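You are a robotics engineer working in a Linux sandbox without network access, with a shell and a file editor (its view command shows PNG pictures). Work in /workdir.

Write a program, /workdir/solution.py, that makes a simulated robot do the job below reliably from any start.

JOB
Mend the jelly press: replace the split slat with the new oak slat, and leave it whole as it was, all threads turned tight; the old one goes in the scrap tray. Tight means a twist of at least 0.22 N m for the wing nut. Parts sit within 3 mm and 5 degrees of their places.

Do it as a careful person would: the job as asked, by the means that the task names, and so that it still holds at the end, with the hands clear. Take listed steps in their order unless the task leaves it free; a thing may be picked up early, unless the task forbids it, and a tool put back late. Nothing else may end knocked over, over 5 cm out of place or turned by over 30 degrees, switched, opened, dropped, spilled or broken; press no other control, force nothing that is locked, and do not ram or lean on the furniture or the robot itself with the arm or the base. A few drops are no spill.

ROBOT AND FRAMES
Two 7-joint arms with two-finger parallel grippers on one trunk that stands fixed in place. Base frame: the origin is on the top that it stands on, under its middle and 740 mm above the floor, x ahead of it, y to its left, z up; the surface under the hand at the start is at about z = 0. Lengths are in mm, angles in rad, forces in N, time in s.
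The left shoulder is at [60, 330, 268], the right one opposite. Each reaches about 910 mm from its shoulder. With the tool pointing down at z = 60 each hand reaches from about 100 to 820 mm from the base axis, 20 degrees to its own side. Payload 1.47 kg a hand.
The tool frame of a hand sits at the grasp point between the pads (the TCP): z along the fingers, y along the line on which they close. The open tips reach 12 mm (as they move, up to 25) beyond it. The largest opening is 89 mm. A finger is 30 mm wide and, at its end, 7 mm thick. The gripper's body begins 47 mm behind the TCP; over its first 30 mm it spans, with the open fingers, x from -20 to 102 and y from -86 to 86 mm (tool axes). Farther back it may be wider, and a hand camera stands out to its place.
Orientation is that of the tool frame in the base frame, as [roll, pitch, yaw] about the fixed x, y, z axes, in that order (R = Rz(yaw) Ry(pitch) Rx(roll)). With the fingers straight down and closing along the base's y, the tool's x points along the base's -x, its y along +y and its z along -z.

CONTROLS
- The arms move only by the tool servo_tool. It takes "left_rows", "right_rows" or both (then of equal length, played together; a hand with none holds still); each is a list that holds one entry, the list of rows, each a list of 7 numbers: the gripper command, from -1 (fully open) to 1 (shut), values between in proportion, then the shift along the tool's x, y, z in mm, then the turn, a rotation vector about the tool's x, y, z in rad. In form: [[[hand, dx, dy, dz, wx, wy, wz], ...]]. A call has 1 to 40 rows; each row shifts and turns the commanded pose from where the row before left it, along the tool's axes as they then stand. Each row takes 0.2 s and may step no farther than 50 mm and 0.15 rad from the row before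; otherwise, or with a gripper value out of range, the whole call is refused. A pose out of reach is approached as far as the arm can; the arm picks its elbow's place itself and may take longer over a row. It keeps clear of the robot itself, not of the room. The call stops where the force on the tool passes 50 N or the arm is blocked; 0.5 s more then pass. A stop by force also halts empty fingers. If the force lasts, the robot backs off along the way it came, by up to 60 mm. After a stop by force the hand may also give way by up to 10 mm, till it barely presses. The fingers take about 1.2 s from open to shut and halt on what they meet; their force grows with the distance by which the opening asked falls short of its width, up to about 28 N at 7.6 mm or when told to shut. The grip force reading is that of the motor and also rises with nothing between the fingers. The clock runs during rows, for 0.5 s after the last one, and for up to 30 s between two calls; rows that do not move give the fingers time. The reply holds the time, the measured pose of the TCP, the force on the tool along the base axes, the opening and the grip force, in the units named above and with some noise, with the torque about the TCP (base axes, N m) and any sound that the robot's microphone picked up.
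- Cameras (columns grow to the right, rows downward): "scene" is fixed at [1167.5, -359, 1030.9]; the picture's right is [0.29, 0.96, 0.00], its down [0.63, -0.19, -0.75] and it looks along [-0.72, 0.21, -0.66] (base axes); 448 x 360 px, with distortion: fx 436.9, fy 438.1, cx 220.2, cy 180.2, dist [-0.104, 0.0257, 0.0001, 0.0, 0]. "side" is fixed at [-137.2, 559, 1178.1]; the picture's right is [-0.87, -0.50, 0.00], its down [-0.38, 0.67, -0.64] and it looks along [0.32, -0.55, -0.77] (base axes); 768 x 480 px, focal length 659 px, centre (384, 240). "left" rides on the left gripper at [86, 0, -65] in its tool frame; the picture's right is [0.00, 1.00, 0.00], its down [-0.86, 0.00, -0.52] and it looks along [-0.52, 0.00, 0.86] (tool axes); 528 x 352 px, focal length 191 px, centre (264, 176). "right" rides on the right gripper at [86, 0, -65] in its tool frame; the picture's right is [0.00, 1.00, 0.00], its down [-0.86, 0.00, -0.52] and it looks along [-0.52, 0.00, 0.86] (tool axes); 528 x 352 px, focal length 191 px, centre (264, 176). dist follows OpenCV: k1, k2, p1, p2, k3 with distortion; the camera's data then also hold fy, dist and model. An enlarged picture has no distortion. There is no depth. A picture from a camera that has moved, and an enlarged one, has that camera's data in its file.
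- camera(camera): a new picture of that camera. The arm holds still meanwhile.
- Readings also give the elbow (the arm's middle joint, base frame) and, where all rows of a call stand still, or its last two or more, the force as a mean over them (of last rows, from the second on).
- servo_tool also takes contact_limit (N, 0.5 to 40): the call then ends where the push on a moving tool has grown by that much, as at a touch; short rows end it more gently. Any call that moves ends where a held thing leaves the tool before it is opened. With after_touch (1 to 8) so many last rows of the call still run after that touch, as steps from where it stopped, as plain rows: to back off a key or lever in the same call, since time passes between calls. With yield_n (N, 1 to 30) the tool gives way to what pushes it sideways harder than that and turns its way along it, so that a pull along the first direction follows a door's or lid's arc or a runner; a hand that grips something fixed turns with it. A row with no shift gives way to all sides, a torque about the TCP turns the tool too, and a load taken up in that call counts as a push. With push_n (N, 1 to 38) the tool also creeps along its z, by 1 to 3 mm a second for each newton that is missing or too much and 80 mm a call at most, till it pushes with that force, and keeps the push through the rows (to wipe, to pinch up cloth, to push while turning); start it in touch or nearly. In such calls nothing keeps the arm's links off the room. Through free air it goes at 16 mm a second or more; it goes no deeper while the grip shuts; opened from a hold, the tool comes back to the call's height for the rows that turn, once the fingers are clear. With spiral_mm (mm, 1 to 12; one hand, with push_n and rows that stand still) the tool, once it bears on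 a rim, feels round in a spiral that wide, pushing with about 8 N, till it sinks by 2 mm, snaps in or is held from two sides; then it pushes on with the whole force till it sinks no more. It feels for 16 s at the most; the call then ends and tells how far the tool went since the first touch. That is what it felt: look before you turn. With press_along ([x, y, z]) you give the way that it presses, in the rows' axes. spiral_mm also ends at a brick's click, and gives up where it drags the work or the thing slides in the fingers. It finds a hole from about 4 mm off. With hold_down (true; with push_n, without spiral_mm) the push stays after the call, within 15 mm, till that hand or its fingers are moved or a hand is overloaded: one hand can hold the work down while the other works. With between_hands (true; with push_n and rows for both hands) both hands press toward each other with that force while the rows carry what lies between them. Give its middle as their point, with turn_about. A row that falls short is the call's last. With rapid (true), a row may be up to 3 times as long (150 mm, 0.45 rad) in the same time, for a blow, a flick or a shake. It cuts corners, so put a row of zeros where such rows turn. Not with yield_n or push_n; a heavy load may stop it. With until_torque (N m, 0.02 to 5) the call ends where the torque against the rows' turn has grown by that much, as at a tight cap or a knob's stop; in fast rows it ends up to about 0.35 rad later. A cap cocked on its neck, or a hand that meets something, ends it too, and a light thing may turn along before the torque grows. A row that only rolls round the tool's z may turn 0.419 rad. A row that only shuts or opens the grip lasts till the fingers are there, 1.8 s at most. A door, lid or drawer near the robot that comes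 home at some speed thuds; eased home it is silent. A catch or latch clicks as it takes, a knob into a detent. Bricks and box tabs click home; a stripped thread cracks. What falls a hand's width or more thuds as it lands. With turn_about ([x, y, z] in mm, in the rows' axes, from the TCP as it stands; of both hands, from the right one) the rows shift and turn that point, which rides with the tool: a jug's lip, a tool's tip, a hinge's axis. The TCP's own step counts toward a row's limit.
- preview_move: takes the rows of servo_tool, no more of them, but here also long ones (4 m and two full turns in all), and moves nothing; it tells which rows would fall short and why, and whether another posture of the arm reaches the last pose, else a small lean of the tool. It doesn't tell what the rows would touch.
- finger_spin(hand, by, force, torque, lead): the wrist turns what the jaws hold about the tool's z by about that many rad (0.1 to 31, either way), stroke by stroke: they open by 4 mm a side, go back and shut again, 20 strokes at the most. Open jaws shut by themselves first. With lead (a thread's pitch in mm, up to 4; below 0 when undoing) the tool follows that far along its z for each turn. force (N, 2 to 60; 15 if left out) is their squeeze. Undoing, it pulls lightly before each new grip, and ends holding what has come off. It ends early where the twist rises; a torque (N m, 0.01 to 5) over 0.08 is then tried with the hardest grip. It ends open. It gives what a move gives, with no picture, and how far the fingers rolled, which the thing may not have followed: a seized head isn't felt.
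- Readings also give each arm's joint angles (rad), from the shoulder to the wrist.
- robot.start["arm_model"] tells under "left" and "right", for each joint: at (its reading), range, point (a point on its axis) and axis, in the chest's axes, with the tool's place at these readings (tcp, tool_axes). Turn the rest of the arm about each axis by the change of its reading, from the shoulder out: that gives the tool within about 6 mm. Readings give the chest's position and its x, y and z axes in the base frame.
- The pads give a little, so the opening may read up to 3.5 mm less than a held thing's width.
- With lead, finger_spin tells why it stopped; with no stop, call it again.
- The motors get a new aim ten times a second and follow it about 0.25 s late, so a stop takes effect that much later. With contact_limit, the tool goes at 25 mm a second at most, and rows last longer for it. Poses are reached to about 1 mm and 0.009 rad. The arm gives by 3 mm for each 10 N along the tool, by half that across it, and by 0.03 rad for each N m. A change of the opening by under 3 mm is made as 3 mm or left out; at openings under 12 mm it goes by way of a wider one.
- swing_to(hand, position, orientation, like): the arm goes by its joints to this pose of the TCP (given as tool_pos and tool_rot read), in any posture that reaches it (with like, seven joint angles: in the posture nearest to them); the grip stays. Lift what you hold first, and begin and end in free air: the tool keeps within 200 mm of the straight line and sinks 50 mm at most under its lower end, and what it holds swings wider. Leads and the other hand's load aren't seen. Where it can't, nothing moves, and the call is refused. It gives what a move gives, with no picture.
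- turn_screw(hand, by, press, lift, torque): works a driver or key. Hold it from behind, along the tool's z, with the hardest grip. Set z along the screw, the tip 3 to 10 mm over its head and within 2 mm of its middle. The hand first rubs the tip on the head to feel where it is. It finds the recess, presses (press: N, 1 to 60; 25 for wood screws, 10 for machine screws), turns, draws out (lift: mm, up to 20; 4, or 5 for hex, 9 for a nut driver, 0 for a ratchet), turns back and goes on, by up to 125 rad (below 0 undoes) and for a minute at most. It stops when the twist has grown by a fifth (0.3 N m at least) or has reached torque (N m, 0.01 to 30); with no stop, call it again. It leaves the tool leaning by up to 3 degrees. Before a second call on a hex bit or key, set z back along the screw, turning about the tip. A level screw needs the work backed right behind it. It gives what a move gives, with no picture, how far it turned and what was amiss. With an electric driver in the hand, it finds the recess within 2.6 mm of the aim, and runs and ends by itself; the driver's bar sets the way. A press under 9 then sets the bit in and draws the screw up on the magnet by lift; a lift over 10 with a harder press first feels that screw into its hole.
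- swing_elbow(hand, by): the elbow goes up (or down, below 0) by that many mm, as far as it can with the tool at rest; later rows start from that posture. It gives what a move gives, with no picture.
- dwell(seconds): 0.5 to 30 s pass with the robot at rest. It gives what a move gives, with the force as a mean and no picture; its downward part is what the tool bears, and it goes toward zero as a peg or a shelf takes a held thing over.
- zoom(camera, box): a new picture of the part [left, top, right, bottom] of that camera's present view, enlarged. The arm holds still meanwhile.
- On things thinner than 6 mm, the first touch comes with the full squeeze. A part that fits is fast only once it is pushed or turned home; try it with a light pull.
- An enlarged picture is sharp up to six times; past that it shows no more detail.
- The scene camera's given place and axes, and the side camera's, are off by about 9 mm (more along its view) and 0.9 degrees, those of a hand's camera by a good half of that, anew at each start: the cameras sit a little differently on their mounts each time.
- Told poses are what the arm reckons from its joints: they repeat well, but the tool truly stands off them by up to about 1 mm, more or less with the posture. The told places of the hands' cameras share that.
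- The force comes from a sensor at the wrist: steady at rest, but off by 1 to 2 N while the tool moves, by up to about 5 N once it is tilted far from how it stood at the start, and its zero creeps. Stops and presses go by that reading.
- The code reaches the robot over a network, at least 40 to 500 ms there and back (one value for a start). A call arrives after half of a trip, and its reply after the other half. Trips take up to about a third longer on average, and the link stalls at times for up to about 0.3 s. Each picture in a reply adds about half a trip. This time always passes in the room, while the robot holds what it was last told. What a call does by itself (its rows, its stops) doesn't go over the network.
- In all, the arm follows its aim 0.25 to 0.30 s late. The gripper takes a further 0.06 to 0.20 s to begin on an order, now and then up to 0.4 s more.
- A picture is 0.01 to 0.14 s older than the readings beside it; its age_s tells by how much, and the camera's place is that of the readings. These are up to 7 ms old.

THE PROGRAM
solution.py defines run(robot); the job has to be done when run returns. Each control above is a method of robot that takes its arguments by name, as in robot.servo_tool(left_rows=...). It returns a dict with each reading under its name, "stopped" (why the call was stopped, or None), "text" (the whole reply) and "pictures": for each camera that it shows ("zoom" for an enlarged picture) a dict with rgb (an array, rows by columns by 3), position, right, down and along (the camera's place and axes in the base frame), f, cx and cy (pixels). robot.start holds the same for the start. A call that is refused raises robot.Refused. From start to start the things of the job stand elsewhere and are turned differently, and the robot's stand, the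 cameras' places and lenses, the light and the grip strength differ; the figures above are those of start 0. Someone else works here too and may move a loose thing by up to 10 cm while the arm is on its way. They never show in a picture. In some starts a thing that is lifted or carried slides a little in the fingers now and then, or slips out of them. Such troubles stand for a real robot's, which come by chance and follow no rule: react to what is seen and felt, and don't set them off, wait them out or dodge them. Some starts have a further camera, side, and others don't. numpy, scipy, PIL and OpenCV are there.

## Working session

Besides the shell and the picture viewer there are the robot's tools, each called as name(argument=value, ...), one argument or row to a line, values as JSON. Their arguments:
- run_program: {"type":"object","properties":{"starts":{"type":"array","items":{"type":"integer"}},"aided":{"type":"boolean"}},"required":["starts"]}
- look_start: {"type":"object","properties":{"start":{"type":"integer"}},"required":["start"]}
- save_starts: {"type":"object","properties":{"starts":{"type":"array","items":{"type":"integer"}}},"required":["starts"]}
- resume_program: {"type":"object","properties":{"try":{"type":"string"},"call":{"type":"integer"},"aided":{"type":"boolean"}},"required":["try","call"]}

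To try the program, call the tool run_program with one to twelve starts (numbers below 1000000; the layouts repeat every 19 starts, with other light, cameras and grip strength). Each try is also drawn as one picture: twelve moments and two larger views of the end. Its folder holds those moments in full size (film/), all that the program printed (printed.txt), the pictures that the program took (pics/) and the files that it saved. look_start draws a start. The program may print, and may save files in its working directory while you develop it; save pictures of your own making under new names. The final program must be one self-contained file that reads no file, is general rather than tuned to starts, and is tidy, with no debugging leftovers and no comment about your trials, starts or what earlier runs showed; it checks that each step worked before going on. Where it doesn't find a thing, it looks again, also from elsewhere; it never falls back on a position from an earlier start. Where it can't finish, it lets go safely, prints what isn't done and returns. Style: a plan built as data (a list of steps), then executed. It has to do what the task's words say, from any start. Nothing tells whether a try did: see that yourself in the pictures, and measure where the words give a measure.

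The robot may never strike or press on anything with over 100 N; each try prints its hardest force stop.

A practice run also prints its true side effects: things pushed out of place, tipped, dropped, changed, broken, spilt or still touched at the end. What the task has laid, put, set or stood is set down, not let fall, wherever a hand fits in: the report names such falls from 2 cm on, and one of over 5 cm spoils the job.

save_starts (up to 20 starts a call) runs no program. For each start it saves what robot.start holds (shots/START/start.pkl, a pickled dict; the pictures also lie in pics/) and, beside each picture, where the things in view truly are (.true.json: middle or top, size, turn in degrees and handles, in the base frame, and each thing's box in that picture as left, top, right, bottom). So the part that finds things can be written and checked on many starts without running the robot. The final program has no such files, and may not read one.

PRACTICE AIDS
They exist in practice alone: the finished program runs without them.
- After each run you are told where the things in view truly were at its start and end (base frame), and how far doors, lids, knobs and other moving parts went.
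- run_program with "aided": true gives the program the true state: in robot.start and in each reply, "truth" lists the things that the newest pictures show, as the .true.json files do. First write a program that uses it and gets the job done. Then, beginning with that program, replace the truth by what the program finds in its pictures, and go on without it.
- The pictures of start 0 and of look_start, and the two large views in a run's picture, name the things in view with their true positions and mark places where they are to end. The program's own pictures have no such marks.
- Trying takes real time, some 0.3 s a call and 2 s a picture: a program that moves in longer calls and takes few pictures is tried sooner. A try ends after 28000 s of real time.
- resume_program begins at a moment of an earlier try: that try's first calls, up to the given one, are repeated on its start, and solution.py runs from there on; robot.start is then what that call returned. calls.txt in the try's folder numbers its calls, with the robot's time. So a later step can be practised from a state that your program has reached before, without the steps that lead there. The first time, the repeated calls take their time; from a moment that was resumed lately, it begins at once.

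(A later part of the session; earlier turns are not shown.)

```bash
cd /workdir; grep RESULT runs/031_start53/log.txt; cat dev/h_grip.py; cat /tmp/inj.py; wc -l src/*
```

```text
 145 RESULT 0 0 2 0 nut tilt 96 inc -13 w 38.1 38.1 F [-0.5 -1.   3.7]
 163 RESULT 0 1 2 0 nut tilt 96 inc -14 w 38.1 38.1 F [ 0.2 -0.3  0.2]
 181 RESULT 25 0 2 0 nut tilt 95 inc -11 w 38.1 38.1 F [0.1 0.1 0.5]
 199 RESULT 25 1 2 0 nut tilt 95 inc -14 w 38.1 38.1 F [0.2 0.2 0.9]
 206 RESULT 45 0 2 0 something stood in the way
 222 RESULT 45 1 2 0 nut tilt 96 inc -10 w 38.5 38.5 F [ 0.2 -0.4  0.1]
 229 RESULT 58 0 2 0 something stood in the way
 234 RESULT 58 1 2 0 something stood in the way
 251 RESULT 25 0 2 3 nut tilt 95 inc -11 w 38.1 38.1 F [ 0.4 -0.8  1.6]
 270 RESULT 45 0 2 -3 nut tilt 96 inc -11 w 38.1 38.1 F [0.1 0.  0.2]
def _plan(job):
    sc=job.scene; nut=sc.nuts[1]; h=job.hand
    def exp():
        h.aim=h.pose; h.opening=h.width; nut.put(standing(*_AT,12))
        for tilt,roll,press,dx in _SETS:
            try:
                h.grip(50); job.withdraw(); job.require(nut)
                for rep in range(2):
                    P=nut.pose; ax=unit(P[:3,2]*[1,1,0]); side=np.cross(UP,ax); g=sc.ground(nut.middle)
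                    inc=np.arcsin(P[2,0])*np.sign(P[:3,0]@side)
                    face=moved(P,[0,0,14]); z=-UP*np.cos(deg(tilt))-ax*np.sin(deg(tilt))
                    R=np.eye(4); x=np.cross(side,z); y=side
                    if x[2]<0: x,y=-x,-y
                    R[:3,:3]=np.c_[x,y,z]; R=turn(*(ax*inc*roll))@R
                    corner=moved(R,[-15.5*min(1,tilt/15),0,24.5])
                    tool=shift(*(np.r_[face[:2],g+2+abs(np.sin(inc*roll))*25]-corner+ax*dx))@R
                    job.travel(tool@shift(z=-45))
                    if not job.spot(nut,[job.eyes.picture(nut.points)]): raise Trouble('no spot')
                h.settle(tool@shift(z=-25)); h.feel(tool,4,3.); h.grip(43)
                if press: h.feel(raised(h.aim,-6),press,.7)
                h.grip(0); w=h.width; F=h.reading('wrist_force')
                job.eyes.picture(nut.points,15); low=h.aim; h.move(raised(h.aim,10)); w2=h.width; h.move(raised(low,1),2)
                LOG('RESULT',tilt,roll,press,dx,'nut tilt %.0f inc %.0f'%(np.degrees(tilt_of(P)),np.degrees(inc)),'w',w,w2,'F',F)
                h.grip(50); h.move(h.aim@shift(z=-40))
            except (Trouble,Lost) as e: LOG('RESULT',tilt,roll,press,dx,e)
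    return [('x',exp)]*5
_AT=(374,-180); _SETS=[(0,0,2,0),(0,1,2,0),(25,0,2,0),(25,1,2,0),(45,0,2,0),(45,1,2,0),(58,0,2,0),(58,1,2,0),(25,0,2,3),(45,0,2,-3)]
   92 src/a_head.py
  128 src/b_shape.py
  152 src/c_parts.py
  263 src/d_vision.py
  157 src/e_arm.py
  168 src/f_scene.py
  740 src/g_job.py
 1700 total
```

```bash
cd /workdir; cat src/a_head.py src/b_shape.py src/c_parts.py
```

```text
"""Mend the jelly press: take it apart, swap the split slat for the new one, build it up again.

The right arm does the work. Parts are found by fitting their edges to pictures from the hand
camera, whose mount is first calibrated on the press. Lengths are in mm, angles in rad.
"""
import contextlib
import copy
import functools
import itertools
from collections import namedtuple

import cv2
import numpy as np
from scipy.optimize import least_squares
from scipy.spatial import cKDTree
from scipy.spatial.transform import Rotation

deg = np.radians
UP = np.array([0.0, 0.0, 1.0])


class Trouble(Exception):
    """A step did not go as planned."""


class Dropped(Trouble):
    """The held thing has left the fingers."""


class Lost(Exception):
    """A thing is nowhere to be seen, so trying again is of no use."""


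# ---------------------------------------------------------------- poses (4 x 4 matrices)

def shift(x=0.0, y=0.0, z=0.0):
    pose = np.eye(4)
    pose[:3, 3] = x, y, z
    return pose


def turn(x=0.0, y=0.0, z=0.0):
    pose = np.eye(4)
    pose[:3, :3] = Rotation.from_rotvec([x, y, z]).as_matrix()
    return pose


def standing(x, y, z, yaw=0.0):
    return shift(x, y, z) @ turn(z=yaw)


def raised(pose, height):
    return shift(z=height) @ pose


def inverse(pose):
    return np.linalg.inv(pose)


def moved(pose, points):
    return np.asarray(points, float) @ pose[:3, :3].T + pose[:3, 3]


def rotvec(pose):
    return Rotation.from_matrix(pose[:3, :3]).as_rotvec()


def yaw_of(pose):
    return np.arctan2(pose[1, 0], pose[0, 0])


def tilt_of(pose):
    return np.arccos(np.clip(pose[2, 2], -1, 1))


def angle_between(first, second):
    return np.linalg.norm(rotvec(inverse(first) @ second))


def wrap(angle, period=2 * np.pi):
    return (angle + period / 2) % period - period / 2


def unit(vectors):
    return vectors / np.maximum(np.linalg.norm(vectors, axis=-1, keepdims=True), 1e-12)


def span(first, second):
    """Level distance between two poses."""
    return np.linalg.norm(first[:2, 3] - second[:2, 3])


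# ---------------------------------------------------------------- shapes
# A solid is a closed stack of rings of points, shaped (rings, points, 3).

def lathe(*profile, sides=36, x=0.0):
    """The solid swept by a closed (radius, height) profile about an upright axis."""
    angle = (np.arange(sides) + 0.5) * 2 * np.pi / sides
    return np.array([np.c_[x + r * np.cos(angle), r * np.sin(angle), np.full(sides, z)]
                     for r, z in profile])


def rod(radius, low, high, sides=24, x=0.0):
    return lathe((0, low), (radius, low), (radius, high), (0, high), sides=sides, x=x)


def loft(*layers):
    """The solid through (outline, height) layers, from the bottom up."""
    rings = [np.c_[outline, np.full(len(outline), z)] for outline, z in layers]
    caps = [np.tile(ring.mean(0), (len(ring), 1)) for ring in (rings[0], rings[-1])]
    return np.array([caps[0], *rings, caps[1]])


def oblong(half_x, half_y, x=0.0, y=0.0):
    return np.array([[1, -1], [1, 1], [-1, 1], [-1, -1]]) * [half_x, half_y] + [x, y]


def block(half_x, half_y, low, high, x=0.0, y=0.0):
    outline = oblong(half_x, half_y, x, y)
    return loft((outline, low), (outline, high))


def rounded(half_x, half_y, radius, z):
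    """One ring: an oblong with round corners."""
    ring = [[cx + radius * np.cos(a), cy + radius * np.sin(a), z]
            for k, (cx, cy) in enumerate(oblong(half_x - radius, half_y - radius))
            for a in (k - 1 + np.linspace(0, 1, 5)) * np.pi / 2]
    return np.array(ring)


class Shape:
    """A thing's triangles, and points along those of its edges that can show in a picture.

    The plain solids hide what lies behind them, but their own edges are not looked for.
    """

    def __init__(self, solids, plain=(), spacing=3.0):
        triangles, edges = [], [np.empty((0, 12))]
        for index, rings in enumerate([*solids, *plain]):
            beside, above = np.roll(rings, -1, 1), np.roll(rings, -1, 0)
            across = np.roll(beside, -1, 0)
            normal = unit(np.cross(across - rings, above - beside))
            triangles += [np.stack(corners, 2).reshape(-1, 3, 3)
                          for corners in ((rings, beside, across), (rings, across, above))]
            if index < len(solids):
                edges += [np.concatenate([rings, end, normal, np.roll(normal, 1, axis)], 2).reshape(-1, 12)
                          for end, axis in ((beside, 0), (above, 1))]
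        triangles = np.concatenate(triangles)
        area = np.cross(triangles[:, 1] - triangles[:, 0], triangles[:, 2] - triangles[:, 0])
        self.triangles = triangles[np.linalg.norm(area, axis=1) > 1e-6]
        start, end, left, right = np.split(np.concatenate(edges), 4, axis=1)
        length = np.linalg.norm(end - start, axis=1)
        bend = np.sum(left * right, 1)
        real = (length > 0.3) & (bend < 0.9995) & (np.linalg.norm(left, axis=1) * np.linalg.norm(right, axis=1) > 0.5)
        count = np.where(real, np.maximum(1, np.round(length / spacing)), 0).astype(int)
        edge = np.repeat(np.arange(len(count)), count)
        share = (np.arange(len(edge)) - (np.cumsum(count) - count)[edge] + 0.5) / count[edge]
        self.points = start[edge] + (end - start)[edge] * share[:, None]
        self.along = unit(end - start)[edge]
        self.left, self.right, self.sharp = left[edge], right[edge], bend[edge] < 0.87

    @classmethod
    def joined(cls, carrier, riders):
        """One rigid shape made of a carrier and its (shape, pose) riders. The skin is that of the carrier alone."""
        whole, members = cls.__new__(cls), [(carrier, np.eye(4)), *riders]
        whole.skin = carrier.skin
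        for name in ("triangles", "points"):
            setattr(whole, name, np.concatenate([moved(pose, getattr(s, name)) for s, pose in members]))
        for name in ("along", "left", "right"):
            setattr(whole, name, np.concatenate([getattr(s, name) @ pose[:3, :3].T for s, pose in members]))
        whole.sharp = np.concatenate([shape.sharp for shape, _ in members])
        return whole

    @property
    def middle(self):
        return (self.points.min(0) + self.points.max(0)) / 2

    def resting(self, attitude):
        """The pose in which it lies on the ground over the origin, turned like attitude."""
        pose = turn(*rotvec(attitude)) @ shift(*-self.middle)
        return raised(pose, -moved(pose, self.triangles)[..., 2].min())

    def around(self, point, radius):
        """The same shape, with only those edge points that lie near the point."""
        part, near = copy.copy(self), np.linalg.norm(self.points - point, axis=1) < radius
        for name in ("points", "along", "left", "right", "sharp"):
            setattr(part, name, getattr(self, name)[near])
        return part

    def facing(self, eye):
        """Which edge points lie on an outline or a crease, seen from eye (in the shape's frame)."""
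        sight = unit(eye - self.points)
        left, right = np.sum(self.left * sight, 1), np.sum(self.right * sight, 1)
        end_on = np.abs(np.sum(self.along * sight, 1)) > 0.97
        return ((left * right < 0) | (self.sharp & (left > 0) & (right > 0))) & ~end_on

    @functools.lru_cache(64)
    def skin(self, count=300):
        """Points spread evenly over the surface."""
        a, b, c = self.triangles.transpose(1, 0, 2)
        area = np.cumsum(np.linalg.norm(np.cross(b - a, c - a), axis=1))
        pick = np.searchsorted(area, (np.arange(count) + 0.5) * area[-1] / count)
        weights = np.random.default_rng(0).dirichlet(np.ones(3), count)
        return np.einsum("nk,nki->ni", weights, self.triangles[pick])


def in_sight(points, eye, things):
    """Which of the points none of the (shape, pose) things hides from eye."""
    rays = points - eye
    rays = (rays * (1 - 0.8 / np.linalg.norm(rays, axis=1, keepdims=True))).T.astype(np.float32)
    clear = np.ones(len(points), bool)
    for shape, pose in things:
        corners = moved(pose, shape.triangles) - eye
        corners = corners[np.linalg.det(corners) < -1.0]
        for first in range(0, len(corners), 200):
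            weights = np.linalg.inv(corners[first:first + 200]).transpose(2, 0, 1).astype(np.float32) @ rays[:, clear]
            clear[clear] = ~((weights.min(0) > -1e-5) & (weights.sum(0) > 1)).any(0)
    return clear


# ---------------------------------------------------------------- the parts
# Each part's origin is the middle of its underside; its x runs along its length.

BOARD_HALF = np.array([325.0, 125.0])
BOARD_TOP = 12.0
TRAY_FLOOR = 4.0
POST_X = 87.0
THREAD_PITCH = 1.25
THREAD_LENGTH = 8.0
PAD = 16.0
DOWN = np.diag([-1.0, 1.0, -1.0, 1.0])


def decagon(*profile):
    """Like lathe, with ten flat sides at the profile's radii."""
    corners = [(radius / np.cos(np.pi / 10), z) for radius, z in profile]
    return moved(turn(z=np.pi / 10), lathe(*corners, sides=10))


def base_shape():
    half = np.array([[105, -28.5], [105, 28.5], [58.5, 72], [-58.5, 72]])
    plate = np.vstack([half, -half])
    solids = [loft((plate, 0), (plate, 16)),
              lathe((66, 16), (69, 16), (69, 28), (66, 28)),
              decagon((50.5, 16), (55.4, 16), (55.4, 36), (50.5, 36)),
              decagon((0, 16), (41.6, 16), (41.6, 36), (0, 36))]
    for x in (-POST_X, POST_X):
        solids += [rod(6.9, 16, 167, 16, x), lathe((0, 167), (4, 167), (4, 192), (3.1, 193), (0, 193), x=x)]
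    return Shape(solids, [rod(11, 16, 28, 8, x) for x in (-POST_X, POST_X)])


def yoke_shape():
    handle = moved(shift(z=109) @ turn(x=np.pi / 2), rod(3.9, -40, 40, 16))
    boss = lathe((0, 66), (14, 66), (12, 77), (0, 77), sides=24)
    holes = [rod(4.6, 65.9, 66.05, 16, x) for x in (-POST_X, POST_X)]
    return Shape([block(100, 14, 54, 66), boss, rod(9, 100, 116), handle, rod(33, 0, 10, 32), *holes], [rod(6, 10, 100, 8)])


def nut_shape():
    outline = np.array([[6.4, 2.5], [18.8, 8.6], [18.8, 19.5], [17.2, 22], [10.9, 22], [6, 11.4]])
    wing = moved(turn(x=np.pi / 2), loft((outline, -2.4), (outline, 2.4)))
    hub = lathe((4.3, 0), (9, 0), (8.05, 12.2), (4.3, 12.2), sides=24)
    return Shape([hub, wing, moved(turn(z=np.pi), wing)], spacing=1.5)


def tray_shape():
    rim = [(59.2, 49.2, 12.6, 24.85), (61.1, 51.1, 14.5, 24.85), (61.1, 51.1, 14.5, 25), (59.2, 49.2, 12.6, 25)]
    pan = [(0.2, 0.2, 0.1, 0), (57.6, 47.6, 12.5, 0), (59.7, 49.7, 12.5, 24.85), rim[0],
           (56.1, 46.1, 11.5, TRAY_FLOOR), (0.2, 0.2, 0.1, TRAY_FLOOR)]
    return Shape(*([np.array([rounded(*ring) for ring in rings])] for rings in (rim, pan)), spacing=4)


def hand_shape(opening):
    """The gripper with its camera and wrist, in the tool's frame."""
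    tip, pad = np.sqrt(55 ** 2 - (opening / 2 - 9) ** 2) - 30, opening / 2
    solids = [block(29, 56, -120, -45, x=8), block(18, 30, -117, -76, x=-35), rod(52, -260, -115, 12),
              block(14, 14, -92, -69, x=92)]
    for side in (-1, 1):
        solids += [block(15.5, 4, tip - 48, tip + 0.5, y=side * (pad + 3.6)),
                   block(9, 8, tip - 56, tip - 9, y=side * (pad + 8)),
                   loft((oblong(15, 26, y=side * 36), -46), (oblong(15, 12, y=side * (pad + 16)), tip - 33))]
    return Shape([], solids)


@functools.lru_cache
def hand_points(opening):
    """The gripper's corners, and points all over it."""
    shape = hand_shape(opening)
    return np.vstack([np.unique(shape.triangles.reshape(-1, 3), axis=0), shape.skin(1200)])


def is_red(rgb):
    red, green, blue = np.moveaxis(rgb, -1, 0)
    return (red > 1.5 * green) & (red - green > 3 * (green - blue))


def is_blue(rgb):
    return rgb[..., 2] > 1.2 * rgb[..., 0]


def is_brass(rgb):
    red, green, blue = np.moveaxis(rgb, -1, 0)
    return (blue < 0.5 * green) & (red < 2.2 * green)


def is_oak(rgb):
    red, green, blue = np.moveaxis(rgb, -1, 0)
    return (red > 1.3 * blue) & (green > 1.08 * blue) & (red < 2.2 * green)


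def is_grey(rgb):
    red, _, blue = np.moveaxis(rgb, -1, 0)
    return (red < 1.6 * blue + 10) & (blue < 1.35 * red + 5)


# looks: in how many turns about its z it looks the same (0 for all).
# rests: the ways it may come to lie, as tilts about its x after a turn about its z, in degrees.
# grips: the usual one comes first.
Kind = namedtuple("Kind", "shape colour looks rests grips fitting", defaults=[[(0, 0)], (), None])
# pose: the tool's, in the part's frame. opening: to come in with. width: to expect between the pads.
# leans: the degrees by which the tool may lean about its closing line.
# rest, then: a makeshift grip only serves to put the part down in the pose rest, to be taken with the grip then.
Grip = namedtuple("Grip", "pose opening width leans rest then", defaults=[(0,), np.eye(4), None])
# How far it may be off in the fingers; the height over its seat to aim from; the depth and slack of the seat.
Fitting = namedtuple("Fitting", "play hover depth slack")


def from_above(height, yaw=0.0):
    return standing(0, 0, height, deg(yaw)) @ DOWN


def leaned(grip, lean):
    """The grip with the tool leaning by so many degrees about the line between the pads."""
    return grip._replace(pose=grip.pose @ shift(z=PAD) @ turn(y=deg(lean)) @ shift(z=-PAD))


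SLAT_SHAPE = Shape([loft((oblong(11, 4), 0), (oblong(11, 4), 76), (oblong(9.2, 2.2), 80))], spacing=2)
END_FOR_END = shift(z=80) @ turn(y=np.pi)
HOOP_SHAPE = Shape([lathe((54, 0), (57, 0), (57, 17), (40, 17), (40, 12), (51, 12))], spacing=4)
COLLAR_SHAPE = Shape([lathe((36, 0), (39, 0), (39, 7), (45, 7), (45, 10), (52, 35), (49, 35), (42, 10), (36, 10))],
                     spacing=4)
RING_RESTS = [(0, 0), (12, 0), (25, 0), (40, 0)]
ALL_LEANS = (0, 20, 40, 55, 70, 90, 112, 135)

BOARD = Kind(Shape([block(*BOARD_HALF, 0, BOARD_TOP)], spacing=8), is_oak, 2)
BASE = Kind(base_shape(), is_red, 2)
TRAY = Kind(tray_shape(), is_blue, 2)
HOLDER = Kind(Shape([block(22, 15.8, 0, 16)], spacing=2), is_oak, 2)
SLAT = Kind(SLAT_SHAPE, is_oak, 2, [(0, 0), (90, 0), (90, 90), (72, 0), (108, 0)],
            [Grip(from_above(87), 20, 8, ALL_LEANS), Grip(from_above(80, 90), 33, 22, ALL_LEANS)],
            Fitting((0.5, 0.5, 5, 0.003, 0.003, 0.01), 90, 20, 0.45))
SPLIT_SLAT = SLAT._replace(colour=is_grey)
NUT = Kind(nut_shape(), is_brass, 2, [(0, 0), (95, 18), (95, -18), (110, 0), (150, 0), (180, 0)],
           [Grip(from_above(28), 32, 16.7, (0, 10, 20)),
            *(Grip(from_above(29, yaw), 50, 37.3, ALL_LEANS) for yaw in (90, 70, 110))],
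           Fitting((0.05, 0.05, 5, 0.01, 0.01, 0.3), 30, 6, 1.0))
YOKE = Kind(yoke_shape(), is_red, 2, [(0, 0), (20, 90), (39, 90), (86, 0)],
            [Grip(from_above(126, 90), 46, 18, (0, 20, 45))],
            Fitting((3, 3, 5, 0.03, 0.03, 0.3), 42, 26, 1.2))
HOOP = Kind(HOOP_SHAPE, is_red, 0, RING_RESTS,
            [Grip(shift(y=-47.2) @ from_above(30), 38, 19)],
            Fitting((3, 3, 5, 0.05, 0.05, 1e-6), 32, 12, 1.5))
COLLAR = Kind(COLLAR_SHAPE, is_grey, 0, RING_RESTS,
              [Grip(shift(0, -48.5, 38.5) @ turn(x=deg(11)) @ DOWN, 26, 5.3)],
              Fitting((3, 3, 5, 0.05, 0.05, 1e-6), 28, 7, 1.2))

# Where the parts sit, in the base's frame.
SLAT_SEATS = [turn(z=k * np.pi / 5) @ shift(0, -46, 16) for k in range(10)]
HOOP_SEAT, COLLAR_SEAT, YOKE_SEAT = shift(z=84), shift(z=94), shift(z=113)
NUT_SEATS = [shift(x, 0, 179) for x in (-POST_X, POST_X)]
```

```bash
cd /workdir; cat src/d_vision.py src/e_arm.py
```

```text
# ---------------------------------------------------------------- vision

class Picture:
    """A picture, its camera's pose as told, and the things known to stand in its way."""

    def __init__(self, data, mount, blockers=()):
        self.rgb = np.asarray(data["rgb"], np.float32)
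        self.told = shift(*data["position"])
        self.told[:3, :3] = Rotation.from_matrix(np.c_[data["right"], data["down"], data["along"]]).as_matrix()
        self.camera = self.told @ mount
        self.focal, self.centre = data["f"], np.array([data["cx"], data["cy"]]) - 0.5
        self.size = np.array(self.rgb.shape[1::-1])
        self.blockers = list(blockers)
        smooth = cv2.GaussianBlur(self.rgb, (0, 0), 0.8)
        self.slopes = [cv2.Sobel(smooth, -1, 1 - axis, axis, scale=1 / 8) for axis in (0, 1)]
        self.faint = max(1.2, 2.0 * float(np.median(np.linalg.norm(self.slopes[0], axis=2))))
        self.edge_map, self.mask = functools.cache(self._edge_map), functools.cache(self._mask)

    @property
    def eye(self):
        return self.camera[:3, 3]

    def project(self, points):
        local = (points - self.eye) @ self.camera[:3, :3]
        return self.centre + self.focal * local[..., :2] / np.maximum(local[..., 2:], 1.0)

    def shows(self, pixels):
        return ((pixels >= 3) & (pixels <= self.size - 4)).all(-1)

    def scale_at(self, point):
        """Pixels for each mm across the line of sight."""
        return self.focal / max((point - self.eye) @ self.camera[:3, 2], 20.0)

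    @staticmethod
    def read(image, pixels):
        return cv2.remap(image, pixels.astype(np.float32), None, cv2.INTER_LINEAR, borderMode=cv2.BORDER_REPLICATE)

    def sample(self, layers, points, offsets, layer=0):
        """What a stack of maps of this picture holds at the points, moved by each offset; 0 outside the picture."""
        if not len(points):
            return np.zeros((len(offsets), 0))
        axes, (width, height) = self.camera[:3, :3], self.size
        x, y, z = np.float32((points - self.eye) @ axes).T[:, None] + np.float32(offsets @ axes).T[..., None]
        scale = np.float32(self.focal) / np.maximum(z, 1)
        columns, rows = x * scale + np.float32(self.centre[0]), y * scale + np.float32(self.centre[1])
        columns[(rows < 0) | (rows > height - 1)] = -2
        return cv2.remap(layers.reshape(-1, width), columns, rows + np.float32(layer * height), cv2.INTER_NEAREST)

    def outline(self, shape, pose, others=(), most=2000):
        """Indices of the shape's edge points that this picture should show, thinned out to most."""
        points = moved(pose, shape.points)
        index = np.flatnonzero(shape.facing(moved(inverse(pose), self.eye)) & self.shows(self.project(points)))
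        index = index[np.linspace(0, len(index) - 1, min(len(index), most)).astype(int)]
        return index[in_sight(points[index], self.eye, [*self.blockers, *others, (shape, pose)])]

    def surface(self, shape, pose, others=(), count=300):
        """Points on the shape's surface that this picture should show."""
        points = moved(pose, shape.skin(count))
        points = points[self.shows(self.project(points))]
        return points[in_sight(points, self.eye, [*self.blockers, *others, (shape, pose)])]

    def colours(self, points):
        columns, rows = np.round(self.project(points)).astype(int).T
        return self.rgb[rows, columns]

    def _mask(self, colour):
        return np.float32(colour(self.rgb))

    def trace(self, shape, pose, index):
        """Those edge points in space and in the picture, and the edges' normals in the picture."""
        points = moved(pose, shape.points[index])
        pixels = self.project(points)
        along = unit(self.project(moved(pose, shape.points[index] + 0.1 * shape.along[index])) - pixels)
        return points, pixels, along[:, ::-1] * [-1, 1]

    def edges_near(self, pixels, normals, reach):
        """Offset along each normal to the likeliest edge within reach, and its weight (0 for none)."""
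        steps = np.arange(-np.ceil(reach) - 1, np.ceil(reach) + 1.1, 0.5)
        places = pixels[:, None] + normals[:, None] * steps[:, None]
        dx, dy = (self.read(slope, places) for slope in self.slopes)
        nx, ny = normals[:, 0, None, None], normals[:, 1, None, None]
        across = np.linalg.norm(dx * nx + dy * ny, axis=2)
        lengthwise = np.linalg.norm(dy * nx - dx * ny, axis=2)
        before, here, after = across[:, :-2], across[:, 1:-1], across[:, 2:]
        peak = (here >= before) & (here > after) & (here > self.faint) & (here > 2 * lengthwise[:, 1:-1])
        offset = steps[1:-1] + 0.25 * (after - before) / np.maximum(2 * here - before - after, 1e-6)
        weight = np.where(peak & (np.abs(offset) <= reach), here / (here + 3 * self.faint), 0)
        best = np.argmax(weight * np.exp(-2 * (np.clip(offset / reach, -1, 1)) ** 2), 1)
        rows = np.arange(len(pixels))
        return np.where(weight[rows, best] > 0, offset[rows, best], 0), weight[rows, best]

    def _edge_map(self, slack):
        """For eight directions, how much more edge runs that way within slack pixels than other ways."""
        dx, dy = self.slopes
        xx, yy, xy = (np.sum(a * b, 2) for a, b in ((dx, dx), (dy, dy), (dx, dy)))
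        power, direction = xx + yy, np.arctan2(2 * xy, xx - yy)
        strength = power / (power + (2.5 * self.faint) ** 2)
        disc = cv2.getStructuringElement(cv2.MORPH_ELLIPSE, (2 * slack + 1,) * 2)
        maps = [cv2.dilate(strength * np.maximum(np.cos(direction - k * np.pi / 4), 0) ** 2, disc) for k in range(8)]
        maps = np.float32([cv2.GaussianBlur(layer, (0, 0), 0.4 + 0.4 * slack) for layer in maps])
        return maps - 0.8 * maps.mean(0)


# Of count edge points that should show, share were seen; of those that run the worst-seen way, weakest were.
Fit = namedtuple("Fit", "pose share weakest count")
# A play tells how far a thing may be off: along x, y, z and about them.
ON_LEVEL = (20, 20, 1e-3, 1e-5, 1e-5, 0.3)
NEARLY_LEVEL = (20, 20, 0.7, 0.003, 0.003, 0.3)
LYING = (20, 20, 2, 0.05, 0.05, 0.3)
IN_SEAT = (1, 1, 1, 0.02, 0.02, 0.3)
FREE = (20, 20, 20, 0.3, 0.3, 0.3)
MOUNT_PLAY = (5, 5, 5, 0.01, 0.01, 0.01)


def edge_equations(picture, shape, pose, index, reach):
    """Edge offsets in mm, their weights, and their slopes by the thing's pose and by the camera's."""
    points, pixels, normals = picture.trace(shape, pose, index)
    scale = picture.scale_at(points.mean(0))
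    reach = max(reach * scale, 1.5)
    offset, weight = picture.edges_near(pixels, normals, reach)
    local = moved(inverse(picture.camera), points)
    slope = np.c_[normals, -np.sum(normals * local[:, :2], 1) / local[:, 2]] * picture.focal / local[:, 2:] / scale
    in_space = slope @ picture.camera[:3, :3].T
    by_pose = np.c_[in_space, np.cross(points - pose[:3, 3], in_space)]
    by_camera = -np.c_[slope, np.cross(local, slope)]
    noise = max(0.2, 0.5 / scale) * np.sqrt(max(1, len(index) / 100))
    return offset / scale, weight / (1 + (3 * offset / reach) ** 2) / noise ** 2, by_pose, by_camera


def adjust(pictures, things, plays, reaches, others=(), calibrate=False):
    """Move the (shape, pose) things, each within its play, till their edges lie on the pictures' edges.

    With calibrate the camera's mount is adjusted as well. Returns the poses and the mount.
    """
    poses = [pose for _, pose in things]
    mount = inverse(pictures[0].told) @ pictures[0].camera
    stiffness = 1 / np.concatenate([*plays, MOUNT_PLAY if calibrate else [1e-9] * 6]) ** 2
    total = np.zeros(len(stiffness))
    for stage, reach in enumerate(reaches):
        if stage % 2 == 0:
            placed = [(shape, pose) for (shape, _), pose in zip(things, poses)]
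            seen = [(picture, k, picture.outline(*placed[k], [*placed[:k], *placed[k + 1:], *others]))
                    for picture in pictures for k in range(len(things))]
        for _ in range(3):
            normal, gradient = np.diag(stiffness), -stiffness * total
            for picture, k, index in seen:
                if len(index):
                    offset, weight, *slopes = edge_equations(picture, things[k][0], poses[k], index, reach)
                    slopes, columns = np.hstack(slopes), np.r_[6 * k:6 * k + 6, -6:0]
                    normal[np.ix_(columns, columns)] += (slopes.T * weight) @ slopes
                    gradient[columns] += slopes.T @ (weight * offset)
            step = np.linalg.solve(normal, gradient)
            total += step
            for k, change in enumerate(step[:-6].reshape(-1, 6)):
                origin = poses[k][:3, 3]
                poses[k] = shift(*(origin + change[:3])) @ turn(*change[3:]) @ shift(*-origin) @ poses[k]
            if calibrate:
                mount = mount @ shift(*step[-6:-3]) @ turn(*step[-3:])
                for picture in pictures:
                    picture.camera = picture.told @ mount
    return poses, mount


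def reconcile(pictures, fits, points, guess):
    """One upright pose near the guess, and the camera's mount, that explain the pose fitted to each picture."""
    def unpack(values):
        return guess @ standing(*values[:2], 0, values[2]), shift(*values[3:6]) @ turn(*values[6:])

    def misses(values):
        pose, mount = unpack(values)
        apart = [moved(inverse(picture.told @ mount) @ pose, points) - moved(inverse(picture.camera) @ fit, points)
                 for picture, fit in zip(pictures, fits)]
        return np.r_[np.ravel(apart), values[3:] / MOUNT_PLAY]

    return unpack(least_squares(misses, np.zeros(9), loss="soft_l1", x_scale="jac").x)


def rarity(normals):
    """A matrix that weighs edges by how few others run their way."""
    return np.linalg.inv(normals.T @ normals + np.eye(2))


def judge(pictures, shape, pose, others=()):
    """How well the shape's visible edge points lie on edges in the pictures."""
    hits = weakest = count = 0
    for picture in pictures:
        index = picture.outline(shape, pose, others)
        if len(index):
            points, pixels, normals = picture.trace(shape, pose, index)
            reach = max(0.4 * picture.scale_at(points.mean(0)), 1.0)
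            seen = normals[picture.edges_near(pixels, normals, reach)[1] > 0]
            hits += len(seen)
            weakest += len(index) * np.linalg.eigvals(rarity(normals) @ seen.T @ seen).real.min()
            count += len(index)
    return Fit(pose, hits / (count + 10), weakest / (count + 10), count)


def refine(pictures, shape, pose, play, others=(), reaches=(2.5, 1.5, 0.8, 0.5)):
    return judge(pictures, shape, adjust(pictures, [(shape, pose)], [play], reaches, others)[0][0], others)


def colour_share(pictures, shape, pose, colour, others=(), offsets=np.zeros((1, 3)), count=300):
    """For each of the offsets, the share of the shape's visible surface that would have that colour."""
    matches = np.hstack([picture.sample(picture.mask(colour), picture.surface(shape, pose, others, count), offsets)
                         for picture in pictures])
    return matches.sum(1) / max(matches.shape[1], 1)


def scan(pictures, shape, poses, places, step, colour=None):
    """(score, pose) for each of the poses shifted to the best of the places, judged by edges within half a step."""
    found = []
    for pose in poses:
        offsets = places[colour_share(pictures, shape, pose, colour, (), places, 80) > 0.2] if colour else places
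        if not len(offsets):
            continue
        score, count = np.zeros(len(offsets)), 0
        for picture in pictures:
            index = picture.outline(shape, pose, most=250)
            if len(index):
                points, _, normals = picture.trace(shape, pose, index)
                way = np.round(np.arctan2(normals[:, 1], normals[:, 0]) * 8 / np.pi).astype(int) % 8
                edges = picture.edge_map(round(0.4 * step * picture.scale_at(pose[:3, 3])))
                weights = np.sum(normals @ rarity(normals) * normals, 1) * len(index) / 2
                score += picture.sample(edges, points, offsets, way) @ weights
                count += len(index)
        found.append((score.max() / (count + 20), shift(*offsets[np.argmax(score)]) @ pose))
    return found


def distinct(found, shape, step, most):
    """The best of the (score, pose) finds, without those that nearly repeat a better one."""
    kept, edges = [], cKDTree(shape.points)
    for score, pose in sorted(found, key=lambda find: -find[0]):
        if len(kept) < most and all(edges.query(moved(inverse(other) @ pose, shape.points[::5]))[0].mean() > 0.6 * step
                                    for _, other in kept):
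            kept.append((score, pose))
    return kept


def best_fit(pictures, shape, found, play, step, others=(), colour=None, tries=6):
    """Refine the likeliest of the (score, pose) finds and return the best fit that has the right colour."""
    fits = [Fit(np.eye(4), 0.0, 0.0, 0)]
    for _, pose in distinct(found, shape, step, tries):
        fit = refine(pictures, shape, pose, play, others, (step, 0.6 * step, 1.5, 1.0, 0.6, 0.5))
        if colour is None or colour_share(pictures, shape, fit.pose, colour, others)[0] > 0.3:
            fits.append(fit)
    return max(fits, key=lambda fit: fit.share + fit.weakest)


def grid(half, step):
    """Level offsets that cover an oblong with these half sides."""
    lines = [np.arange(-np.ceil(side / step - 0.5), np.ceil(side / step - 0.5) + 1) * step
             for side in np.broadcast_to(half, 2)]
    return np.array([(x, y, 0.0) for x in lines[0] for y in lines[1]])


def turns(points, step, sweep):
    """Turns about the vertical over the sweep, so close that none of the points moves much over a step."""
    radius = np.linalg.norm(points[:, :2], axis=1).max()
    count = 2 * int(sweep * radius / (2.6 * step)) + 1
    return [turn(z=sweep * (k - count // 2) / count) for k in range(count)]


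# ---------------------------------------------------------------- the arm

SHOULDERS = {"left": np.array([60.0, 330.0]), "right": np.array([60.0, -330.0])}
FULL_OPENING = 89.0
WRIST_LIMIT = 2.9


def pointing(position, yaw):
    """A tool pose with the fingers down; at yaw 0 the camera is on the robot's side."""
    return standing(*position, yaw) @ DOWN


def split_yaw(tool):
    """A tool's orientation as a yaw and the lean that is left."""
    upright = tool @ DOWN
    yaw = np.arctan2(upright[1, 0] - upright[0, 1], upright[0, 0] + upright[1, 1])
    return yaw, rotvec(turn(z=-yaw) @ upright)


class Hand:
    """One arm: its commanded pose (aim), its readings and its moves."""

    def __init__(self, robot, side):
        self.robot, self.side, self.shoulder = robot, side, SHOULDERS[side]
        self.reply = robot.start
        self.aim = self.pose
        self.opening = FULL_OPENING
        self.least_width = None

    def reading(self, name):
        return np.array(self.reply[f"{self.side}_{name}"], float)

    @property
    def pose(self):
        pose = shift(*self.reading("tool_pos"))
        pose[:3, :3] = Rotation.from_euler("xyz", self.reading("tool_rot")).as_matrix()
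        return pose

    @property
    def width(self):
        return float(self.reading("grip_width"))

    @property
    def wrist(self):
        return self.reading("joint angles")[6]

    def bearing(self, tool):
        x, y = tool[:2, 3] - self.shoulder
        return np.arctan2(y, x)

    def distance(self, tool):
        return np.linalg.norm(tool[:2, 3] - self.shoulder)

    def wrist_angle(self, tool):
        """About where the last joint stands when the tool, pointing down, has this pose."""
        return wrap(self.bearing(tool) - split_yaw(tool)[0] - np.pi)

    def reaches(self, tool, nearest=150, farthest=690):
        return nearest < self.distance(tool) < farthest and abs(self.wrist_angle(tool)) < WRIST_LIMIT

    def vantage(self, point, height, wrist):
        """A tool pose over the point, or as near to that as the arm gets with ease, with the last joint at wrist."""
        offset = np.array([np.clip(point[0], 220 + 0.3 * max(point[1], 0), 430), point[1]]) - self.shoulder
        distance = np.clip(np.linalg.norm(offset), 230, np.sqrt(665 ** 2 - (height - 40) ** 2))
        over = shift(*(self.shoulder + unit(offset) * distance), height)
        return pointing(over[:3, 3], self.bearing(over) - wrist - np.pi)

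    def can_follow(self, poses):
        """Whether the arm could go from where it is through these poses."""
        rows = self.rows(self.aim, poses[::-(len(poses) // 40 + 1)][::-1])
        return "short" not in self.robot.preview_move(**{f"{self.side}_rows": [rows]})["text"]

    def line(self, start, goal, step=42.0, swing=0.14):
        """Poses along the straight way, but round the shoulder, turning the way that the wrist allows."""
        (yaw, lean), (last_yaw, last_lean) = split_yaw(start), split_yaw(goal)
        wrist, spin = self.wrist_angle(start), wrap(last_yaw - yaw)
        if start is self.aim:
            wrist = self.wrist + wrap(wrist - self.wrist)
        wrist += self.bearing(goal) - self.bearing(start) - spin
        if abs(wrist) > np.pi and abs(spin) > 0.02:
            spin += 2 * np.pi * np.sign(wrist)
        way, bend = goal[:3, 3] - start[:3, 3], last_lean - lean

        def between(t):
            pose = standing(*(start[:3, 3] + way * t), yaw + spin * t) @ turn(*(lean + bend * t)) @ DOWN
            shortfall = min(self.distance(start), self.distance(goal), 260) - self.distance(pose)
            return shift(*max(shortfall, 0) * unit(pose[:2, 3] - self.shoulder)) @ pose

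        speed = 20 * np.linalg.norm(np.diff([between(t)[:3, 3] for t in np.linspace(0, 1, 21)], axis=0), axis=1).max()
        count = int(np.ceil(max(speed / step - 1e-6, (abs(spin) + np.linalg.norm(bend)) / swing, 1)))
        return [between(t) for t in np.arange(1, count + 1) / count]

    def rows(self, start, poses):
        steps = [inverse(a) @ b for a, b in zip([start, *poses], poses)]
        return [[1 - 2 * self.opening / FULL_OPENING, *step[:3, 3].tolist(), *rotvec(step).tolist()] for step in steps]

    def play(self, poses, **options):
        """Send the tool through the poses. Tells whether it was stopped on the way."""
        for first in range(0, len(poses), 40):
            part = poses[first:first + 40]
            self.reply = self.robot.servo_tool(**{f"{self.side}_rows": [self.rows(self.aim, part)]}, **options)
            miss = inverse(part[-1]) @ self.pose
            stopped = bool(self.reply["stopped"]) or np.linalg.norm(np.r_[miss[:3, 3] / 8, rotvec(miss) / 0.06]) > 1
            self.aim = self.pose if stopped else part[-1]
            if self.least_width and self.width < self.least_width:
                self.least_width = None
                raise Dropped("it slipped out of the fingers")
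            if stopped:
                return True
        return False

    def follow(self, poses):
        """A move through free air."""
        if self.play(poses):
            raise Trouble("the arm was held up on its way")

    def move(self, goal, step=42.0):
        self.follow(self.line(self.aim, goal, step))

    def settle(self, goal, within=0.8):
        """Move to goal, and correct where the tool stays farther off than that."""
        self.move(goal)
        for _ in range(3):
            if np.linalg.norm((goal - self.pose)[:3, 3]) < within:
                break
            self.trim(0.6)
            self.move(goal)

    def trim(self, share):
        """Take a share of the tool's present error into account in the moves that follow."""
        error = inverse(self.aim) @ self.pose
        self.aim = self.aim @ shift(*(share * error[:3, 3])) @ turn(*(share * rotvec(error)))

    def feel(self, goal, limit, step=4.0):
        """Move toward goal till the push grows by limit. Tells whether it touched something."""
        return self.play(self.line(self.aim, goal, step), contact_limit=limit)

    def rolled(self, angle, rise=0.0, swing=0.4):
        """Poses that turn the tool about its own axis, anticlockwise from above, rising as they turn."""
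        count = int(abs(angle) / swing) + 1
        return [self.aim @ shift(z=-rise * t) @ turn(z=-angle * t) for t in np.arange(1, count + 1) / count]

    def roll(self, angle, rise=0.0, swing=0.4, **options):
        return self.play(self.rolled(angle, rise, swing), **options)

    def grip(self, opening):
        self.least_width = None
        if opening != self.opening:
            self.opening = opening
            self.play([self.aim])

    @property
    def twist(self):
        """The torque about the vertical."""
        return self.reading("ft_torque")[2]
```

```bash
cd /workdir; cat src/f_scene.py
```

```text
# ---------------------------------------------------------------- what is where

class Thing:
    """A thing of the job. It stands free or rides on a carrier: the press base or the hand."""

    def __init__(self, name, kind):
        self.name, self.kind = name, kind
        self.carrier = self.local = None
        self.grip = kind.grips[0] if kind.grips else None

    @property
    def pose(self):
        return self.local if self.carrier is None else self.carrier.pose @ self.local

    @property
    def points(self):
        return moved(self.pose, self.kind.shape.points)

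    @property
    def middle(self):
        return moved(self.pose, self.kind.shape.middle)

    @property
    def play(self):
        return NEARLY_LEVEL if tilt_of(self.pose) < 0.05 else LYING

    @property
    def askew(self):
        """Whether its grip is a makeshift one."""
        return self.grip.then is not None

    @property
    def range(self):
        """(shape, pose) of the room that the thing may take up if somebody has moved it."""
        radius = np.linalg.norm((self.points - self.middle)[:, :2], axis=1).max()
        return Shape([], [rod(radius + 100, 0, self.points[:, 2].max())]), shift(*self.middle[:2])

    def put(self, pose, carrier=None):
        self.carrier = carrier
        self.local = pose if carrier is None else inverse(carrier.pose) @ pose

    def update(self, pose):
        """Take over a measured pose, turned as nearly as before as the thing's looks allow."""
        if self.local is not None:
            pose = min((pose @ way for way in self.likenesses()), key=lambda p: angle_between(self.pose, p))
        self.put(pose, self.carrier)

    def likenesses(self):
        """The turns about its own z that leave it looking the same."""
        count = self.kind.looks or 24
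        return [turn(z=wrap(2 * np.pi * k / count)) for k in range(count)]


class Scene:
    def __init__(self):
        self.board, self.base = Thing("board", BOARD), Thing("press", BASE)
        self.tray, self.holder = Thing("scrap tray", TRAY), Thing("slat holder", HOLDER)
        self.yoke, self.collar, self.hoop = Thing("yoke", YOKE), Thing("collar", COLLAR), Thing("hoop", HOOP)
        self.nuts = [Thing("first wing nut", NUT), Thing("second wing nut", NUT)]
        self.slats = [Thing("slat", SLAT) for _ in SLAT_SEATS]
        self.new_slat, self.split_slat = Thing("new slat", SLAT), Thing("split slat", SPLIT_SLAT)
        self.seats = dict(zip([self.yoke, self.collar, self.hoop, *self.nuts, *self.slats],
                              [YOKE_SEAT, COLLAR_SEAT, HOOP_SEAT, *NUT_SEATS, *SLAT_SEATS]))
        for thing, seat in self.seats.items():
            thing.carrier, thing.local = self.base, seat
        self.things = [self.base, self.tray, self.holder, self.new_slat, self.split_slat, *self.seats]

    @property
    def loose(self):
        """The things that stand by themselves, apart from the press."""
        return [thing for thing in self.things[1:] if thing.carrier is None and thing.local is not None]

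    def body(self, thing):
        """The thing's shape together with all that rides on it."""
        riders = [(rider.kind.shape, rider.local) for rider in self.things if rider.carrier is thing]
        return Shape.joined(thing.kind.shape, riders)

    def apart_from(self, *things):
        """(shape, pose) of all other things whose place is known."""
        return [(other.kind.shape, other.pose) for other in self.things
                if other not in things and other.carrier not in things and other.local is not None
                and (other.carrier is not self.base or self.base.local is not None)]

    def beyond_board(self, points):
        """How far the points lie outside the board's edge; below 0 on the board."""
        return (np.abs(moved(inverse(self.board.pose), points)[..., :2]) - BOARD_HALF).max(-1)

    def ground(self, points):
        return np.where(self.beyond_board(points) < 0, BOARD_TOP, 0.0)

    def grounded(self, pose):
        """The upright pose on the ground under this one."""
        return standing(*pose[:2, 3], self.ground(pose[:3, 3]), yaw_of(pose))

    def seat_of(self, thing):
        return self.base.pose @ self.seats[thing]

    def settle(self, thing, pose):
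        """Take over the pose in which a thing was found, and with it whether it is seated, scrapped or loose."""
        thing.update(pose)
        carrier = None
        if thing in self.seats and span(pose, self.seat_of(thing)) < 3 and tilt_of(pose) < 0.1:
            carrier = self.base
        if thing is self.split_slat and np.all(np.abs(moved(inverse(self.tray.pose), thing.middle)) < (54, 44, 26)):
            carrier = self.tray
        thing.put(thing.pose, carrier)


class Relief:
    """The height of whatever stands on the table, widened by a margin."""

    CELL, CORNER, CELLS = 2.0, np.array([-150.0, -850.0]), (500, 800)

    def __init__(self, scene, solids, margin):
        heights = np.zeros(self.CELLS, np.float32)
        robot = [(Shape([], [rod(85, 0, 330, 12)]), shift(*place)) for place in (*SHOULDERS.values(), (0, 0))]
        triangles = np.concatenate([moved(pose, shape.triangles)
                                    for shape, pose in [(BOARD.shape, scene.board.pose), *robot, *solids]])
        triangles = triangles[np.cross(triangles[:, 1] - triangles[:, 0], triangles[:, 2] - triangles[:, 0])[:, 2] > 0]
        tops = triangles[..., 2].max(1)
        corners = np.round((triangles[..., :2] - self.CORNER) / self.CELL)[..., ::-1].astype(np.int32)
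        for k in np.argsort(tops):
            cv2.fillConvexPoly(heights, corners[k], float(tops[k]))
        # The instruction stand and the furniture rise behind the board.
        behind = self.CORNER[0] + self.CELL * np.arange(self.CELLS[0]) - scene.board.points[:, 0].max() - 15
        heights = np.maximum(heights, np.clip(1.8 * behind, 0, 260).astype(np.float32)[:, None])
        width = 2 * int(margin / self.CELL) + 1
        self.heights = cv2.dilate(heights, cv2.getStructuringElement(cv2.MORPH_ELLIPSE, (width, width)))

    def under(self, points):
        cells = np.clip(np.round((points[..., :2] - self.CORNER) / self.CELL), 0, np.array(self.CELLS) - 1).astype(int)
        return self.heights[cells[..., 0], cells[..., 1]]

    def admits(self, points, ground):
        """Whether all the points are over bare ground or well above what stands there."""
        return np.all(self.under(points) <= np.maximum(points[:, 2] - 10, ground + 1))

    def headroom(self, points):
        """The least height of the points above what stands under them."""
        return (points[..., 2] - self.under(points)).min(-1)


class Eyes:
    """The hand's camera."""

    def __init__(self, robot, hand):
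        self.robot, self.hand = robot, hand
        self.mount = np.eye(4)
        self.view = Picture(robot.start["pictures"][hand.side], self.mount)
        self.bracket = inverse(hand.pose) @ self.view.told

    def picture(self, points=None, margin=10.0):
        """The whole view, or the part of it that shows the points, enlarged."""
        if points is None:
            data = self.robot.camera(camera=self.hand.side)["pictures"][self.hand.side]
        else:
            view = self.view
            view.camera = self.hand.pose @ self.bracket @ self.mount
            pixels = np.clip(view.project(points), 0, view.size)
            low, high = pixels.min(0), pixels.max(0)
            share = (high - low + 2 * margin * view.scale_at(points.mean(0))) / view.size
            half = view.size / 2 * np.clip(share.max(), 1 / 6, 0.99)
            centre = np.clip((low + high) / 2, half, view.size - half)
            box = [int(round(side)) for side in (*(centre - half), *(centre + half))]
            data = self.robot.zoom(camera=self.hand.side, box=box)["pictures"]["zoom"]
        return Picture(data, self.mount, [(hand_shape(self.hand.width), self.hand.pose)])
```

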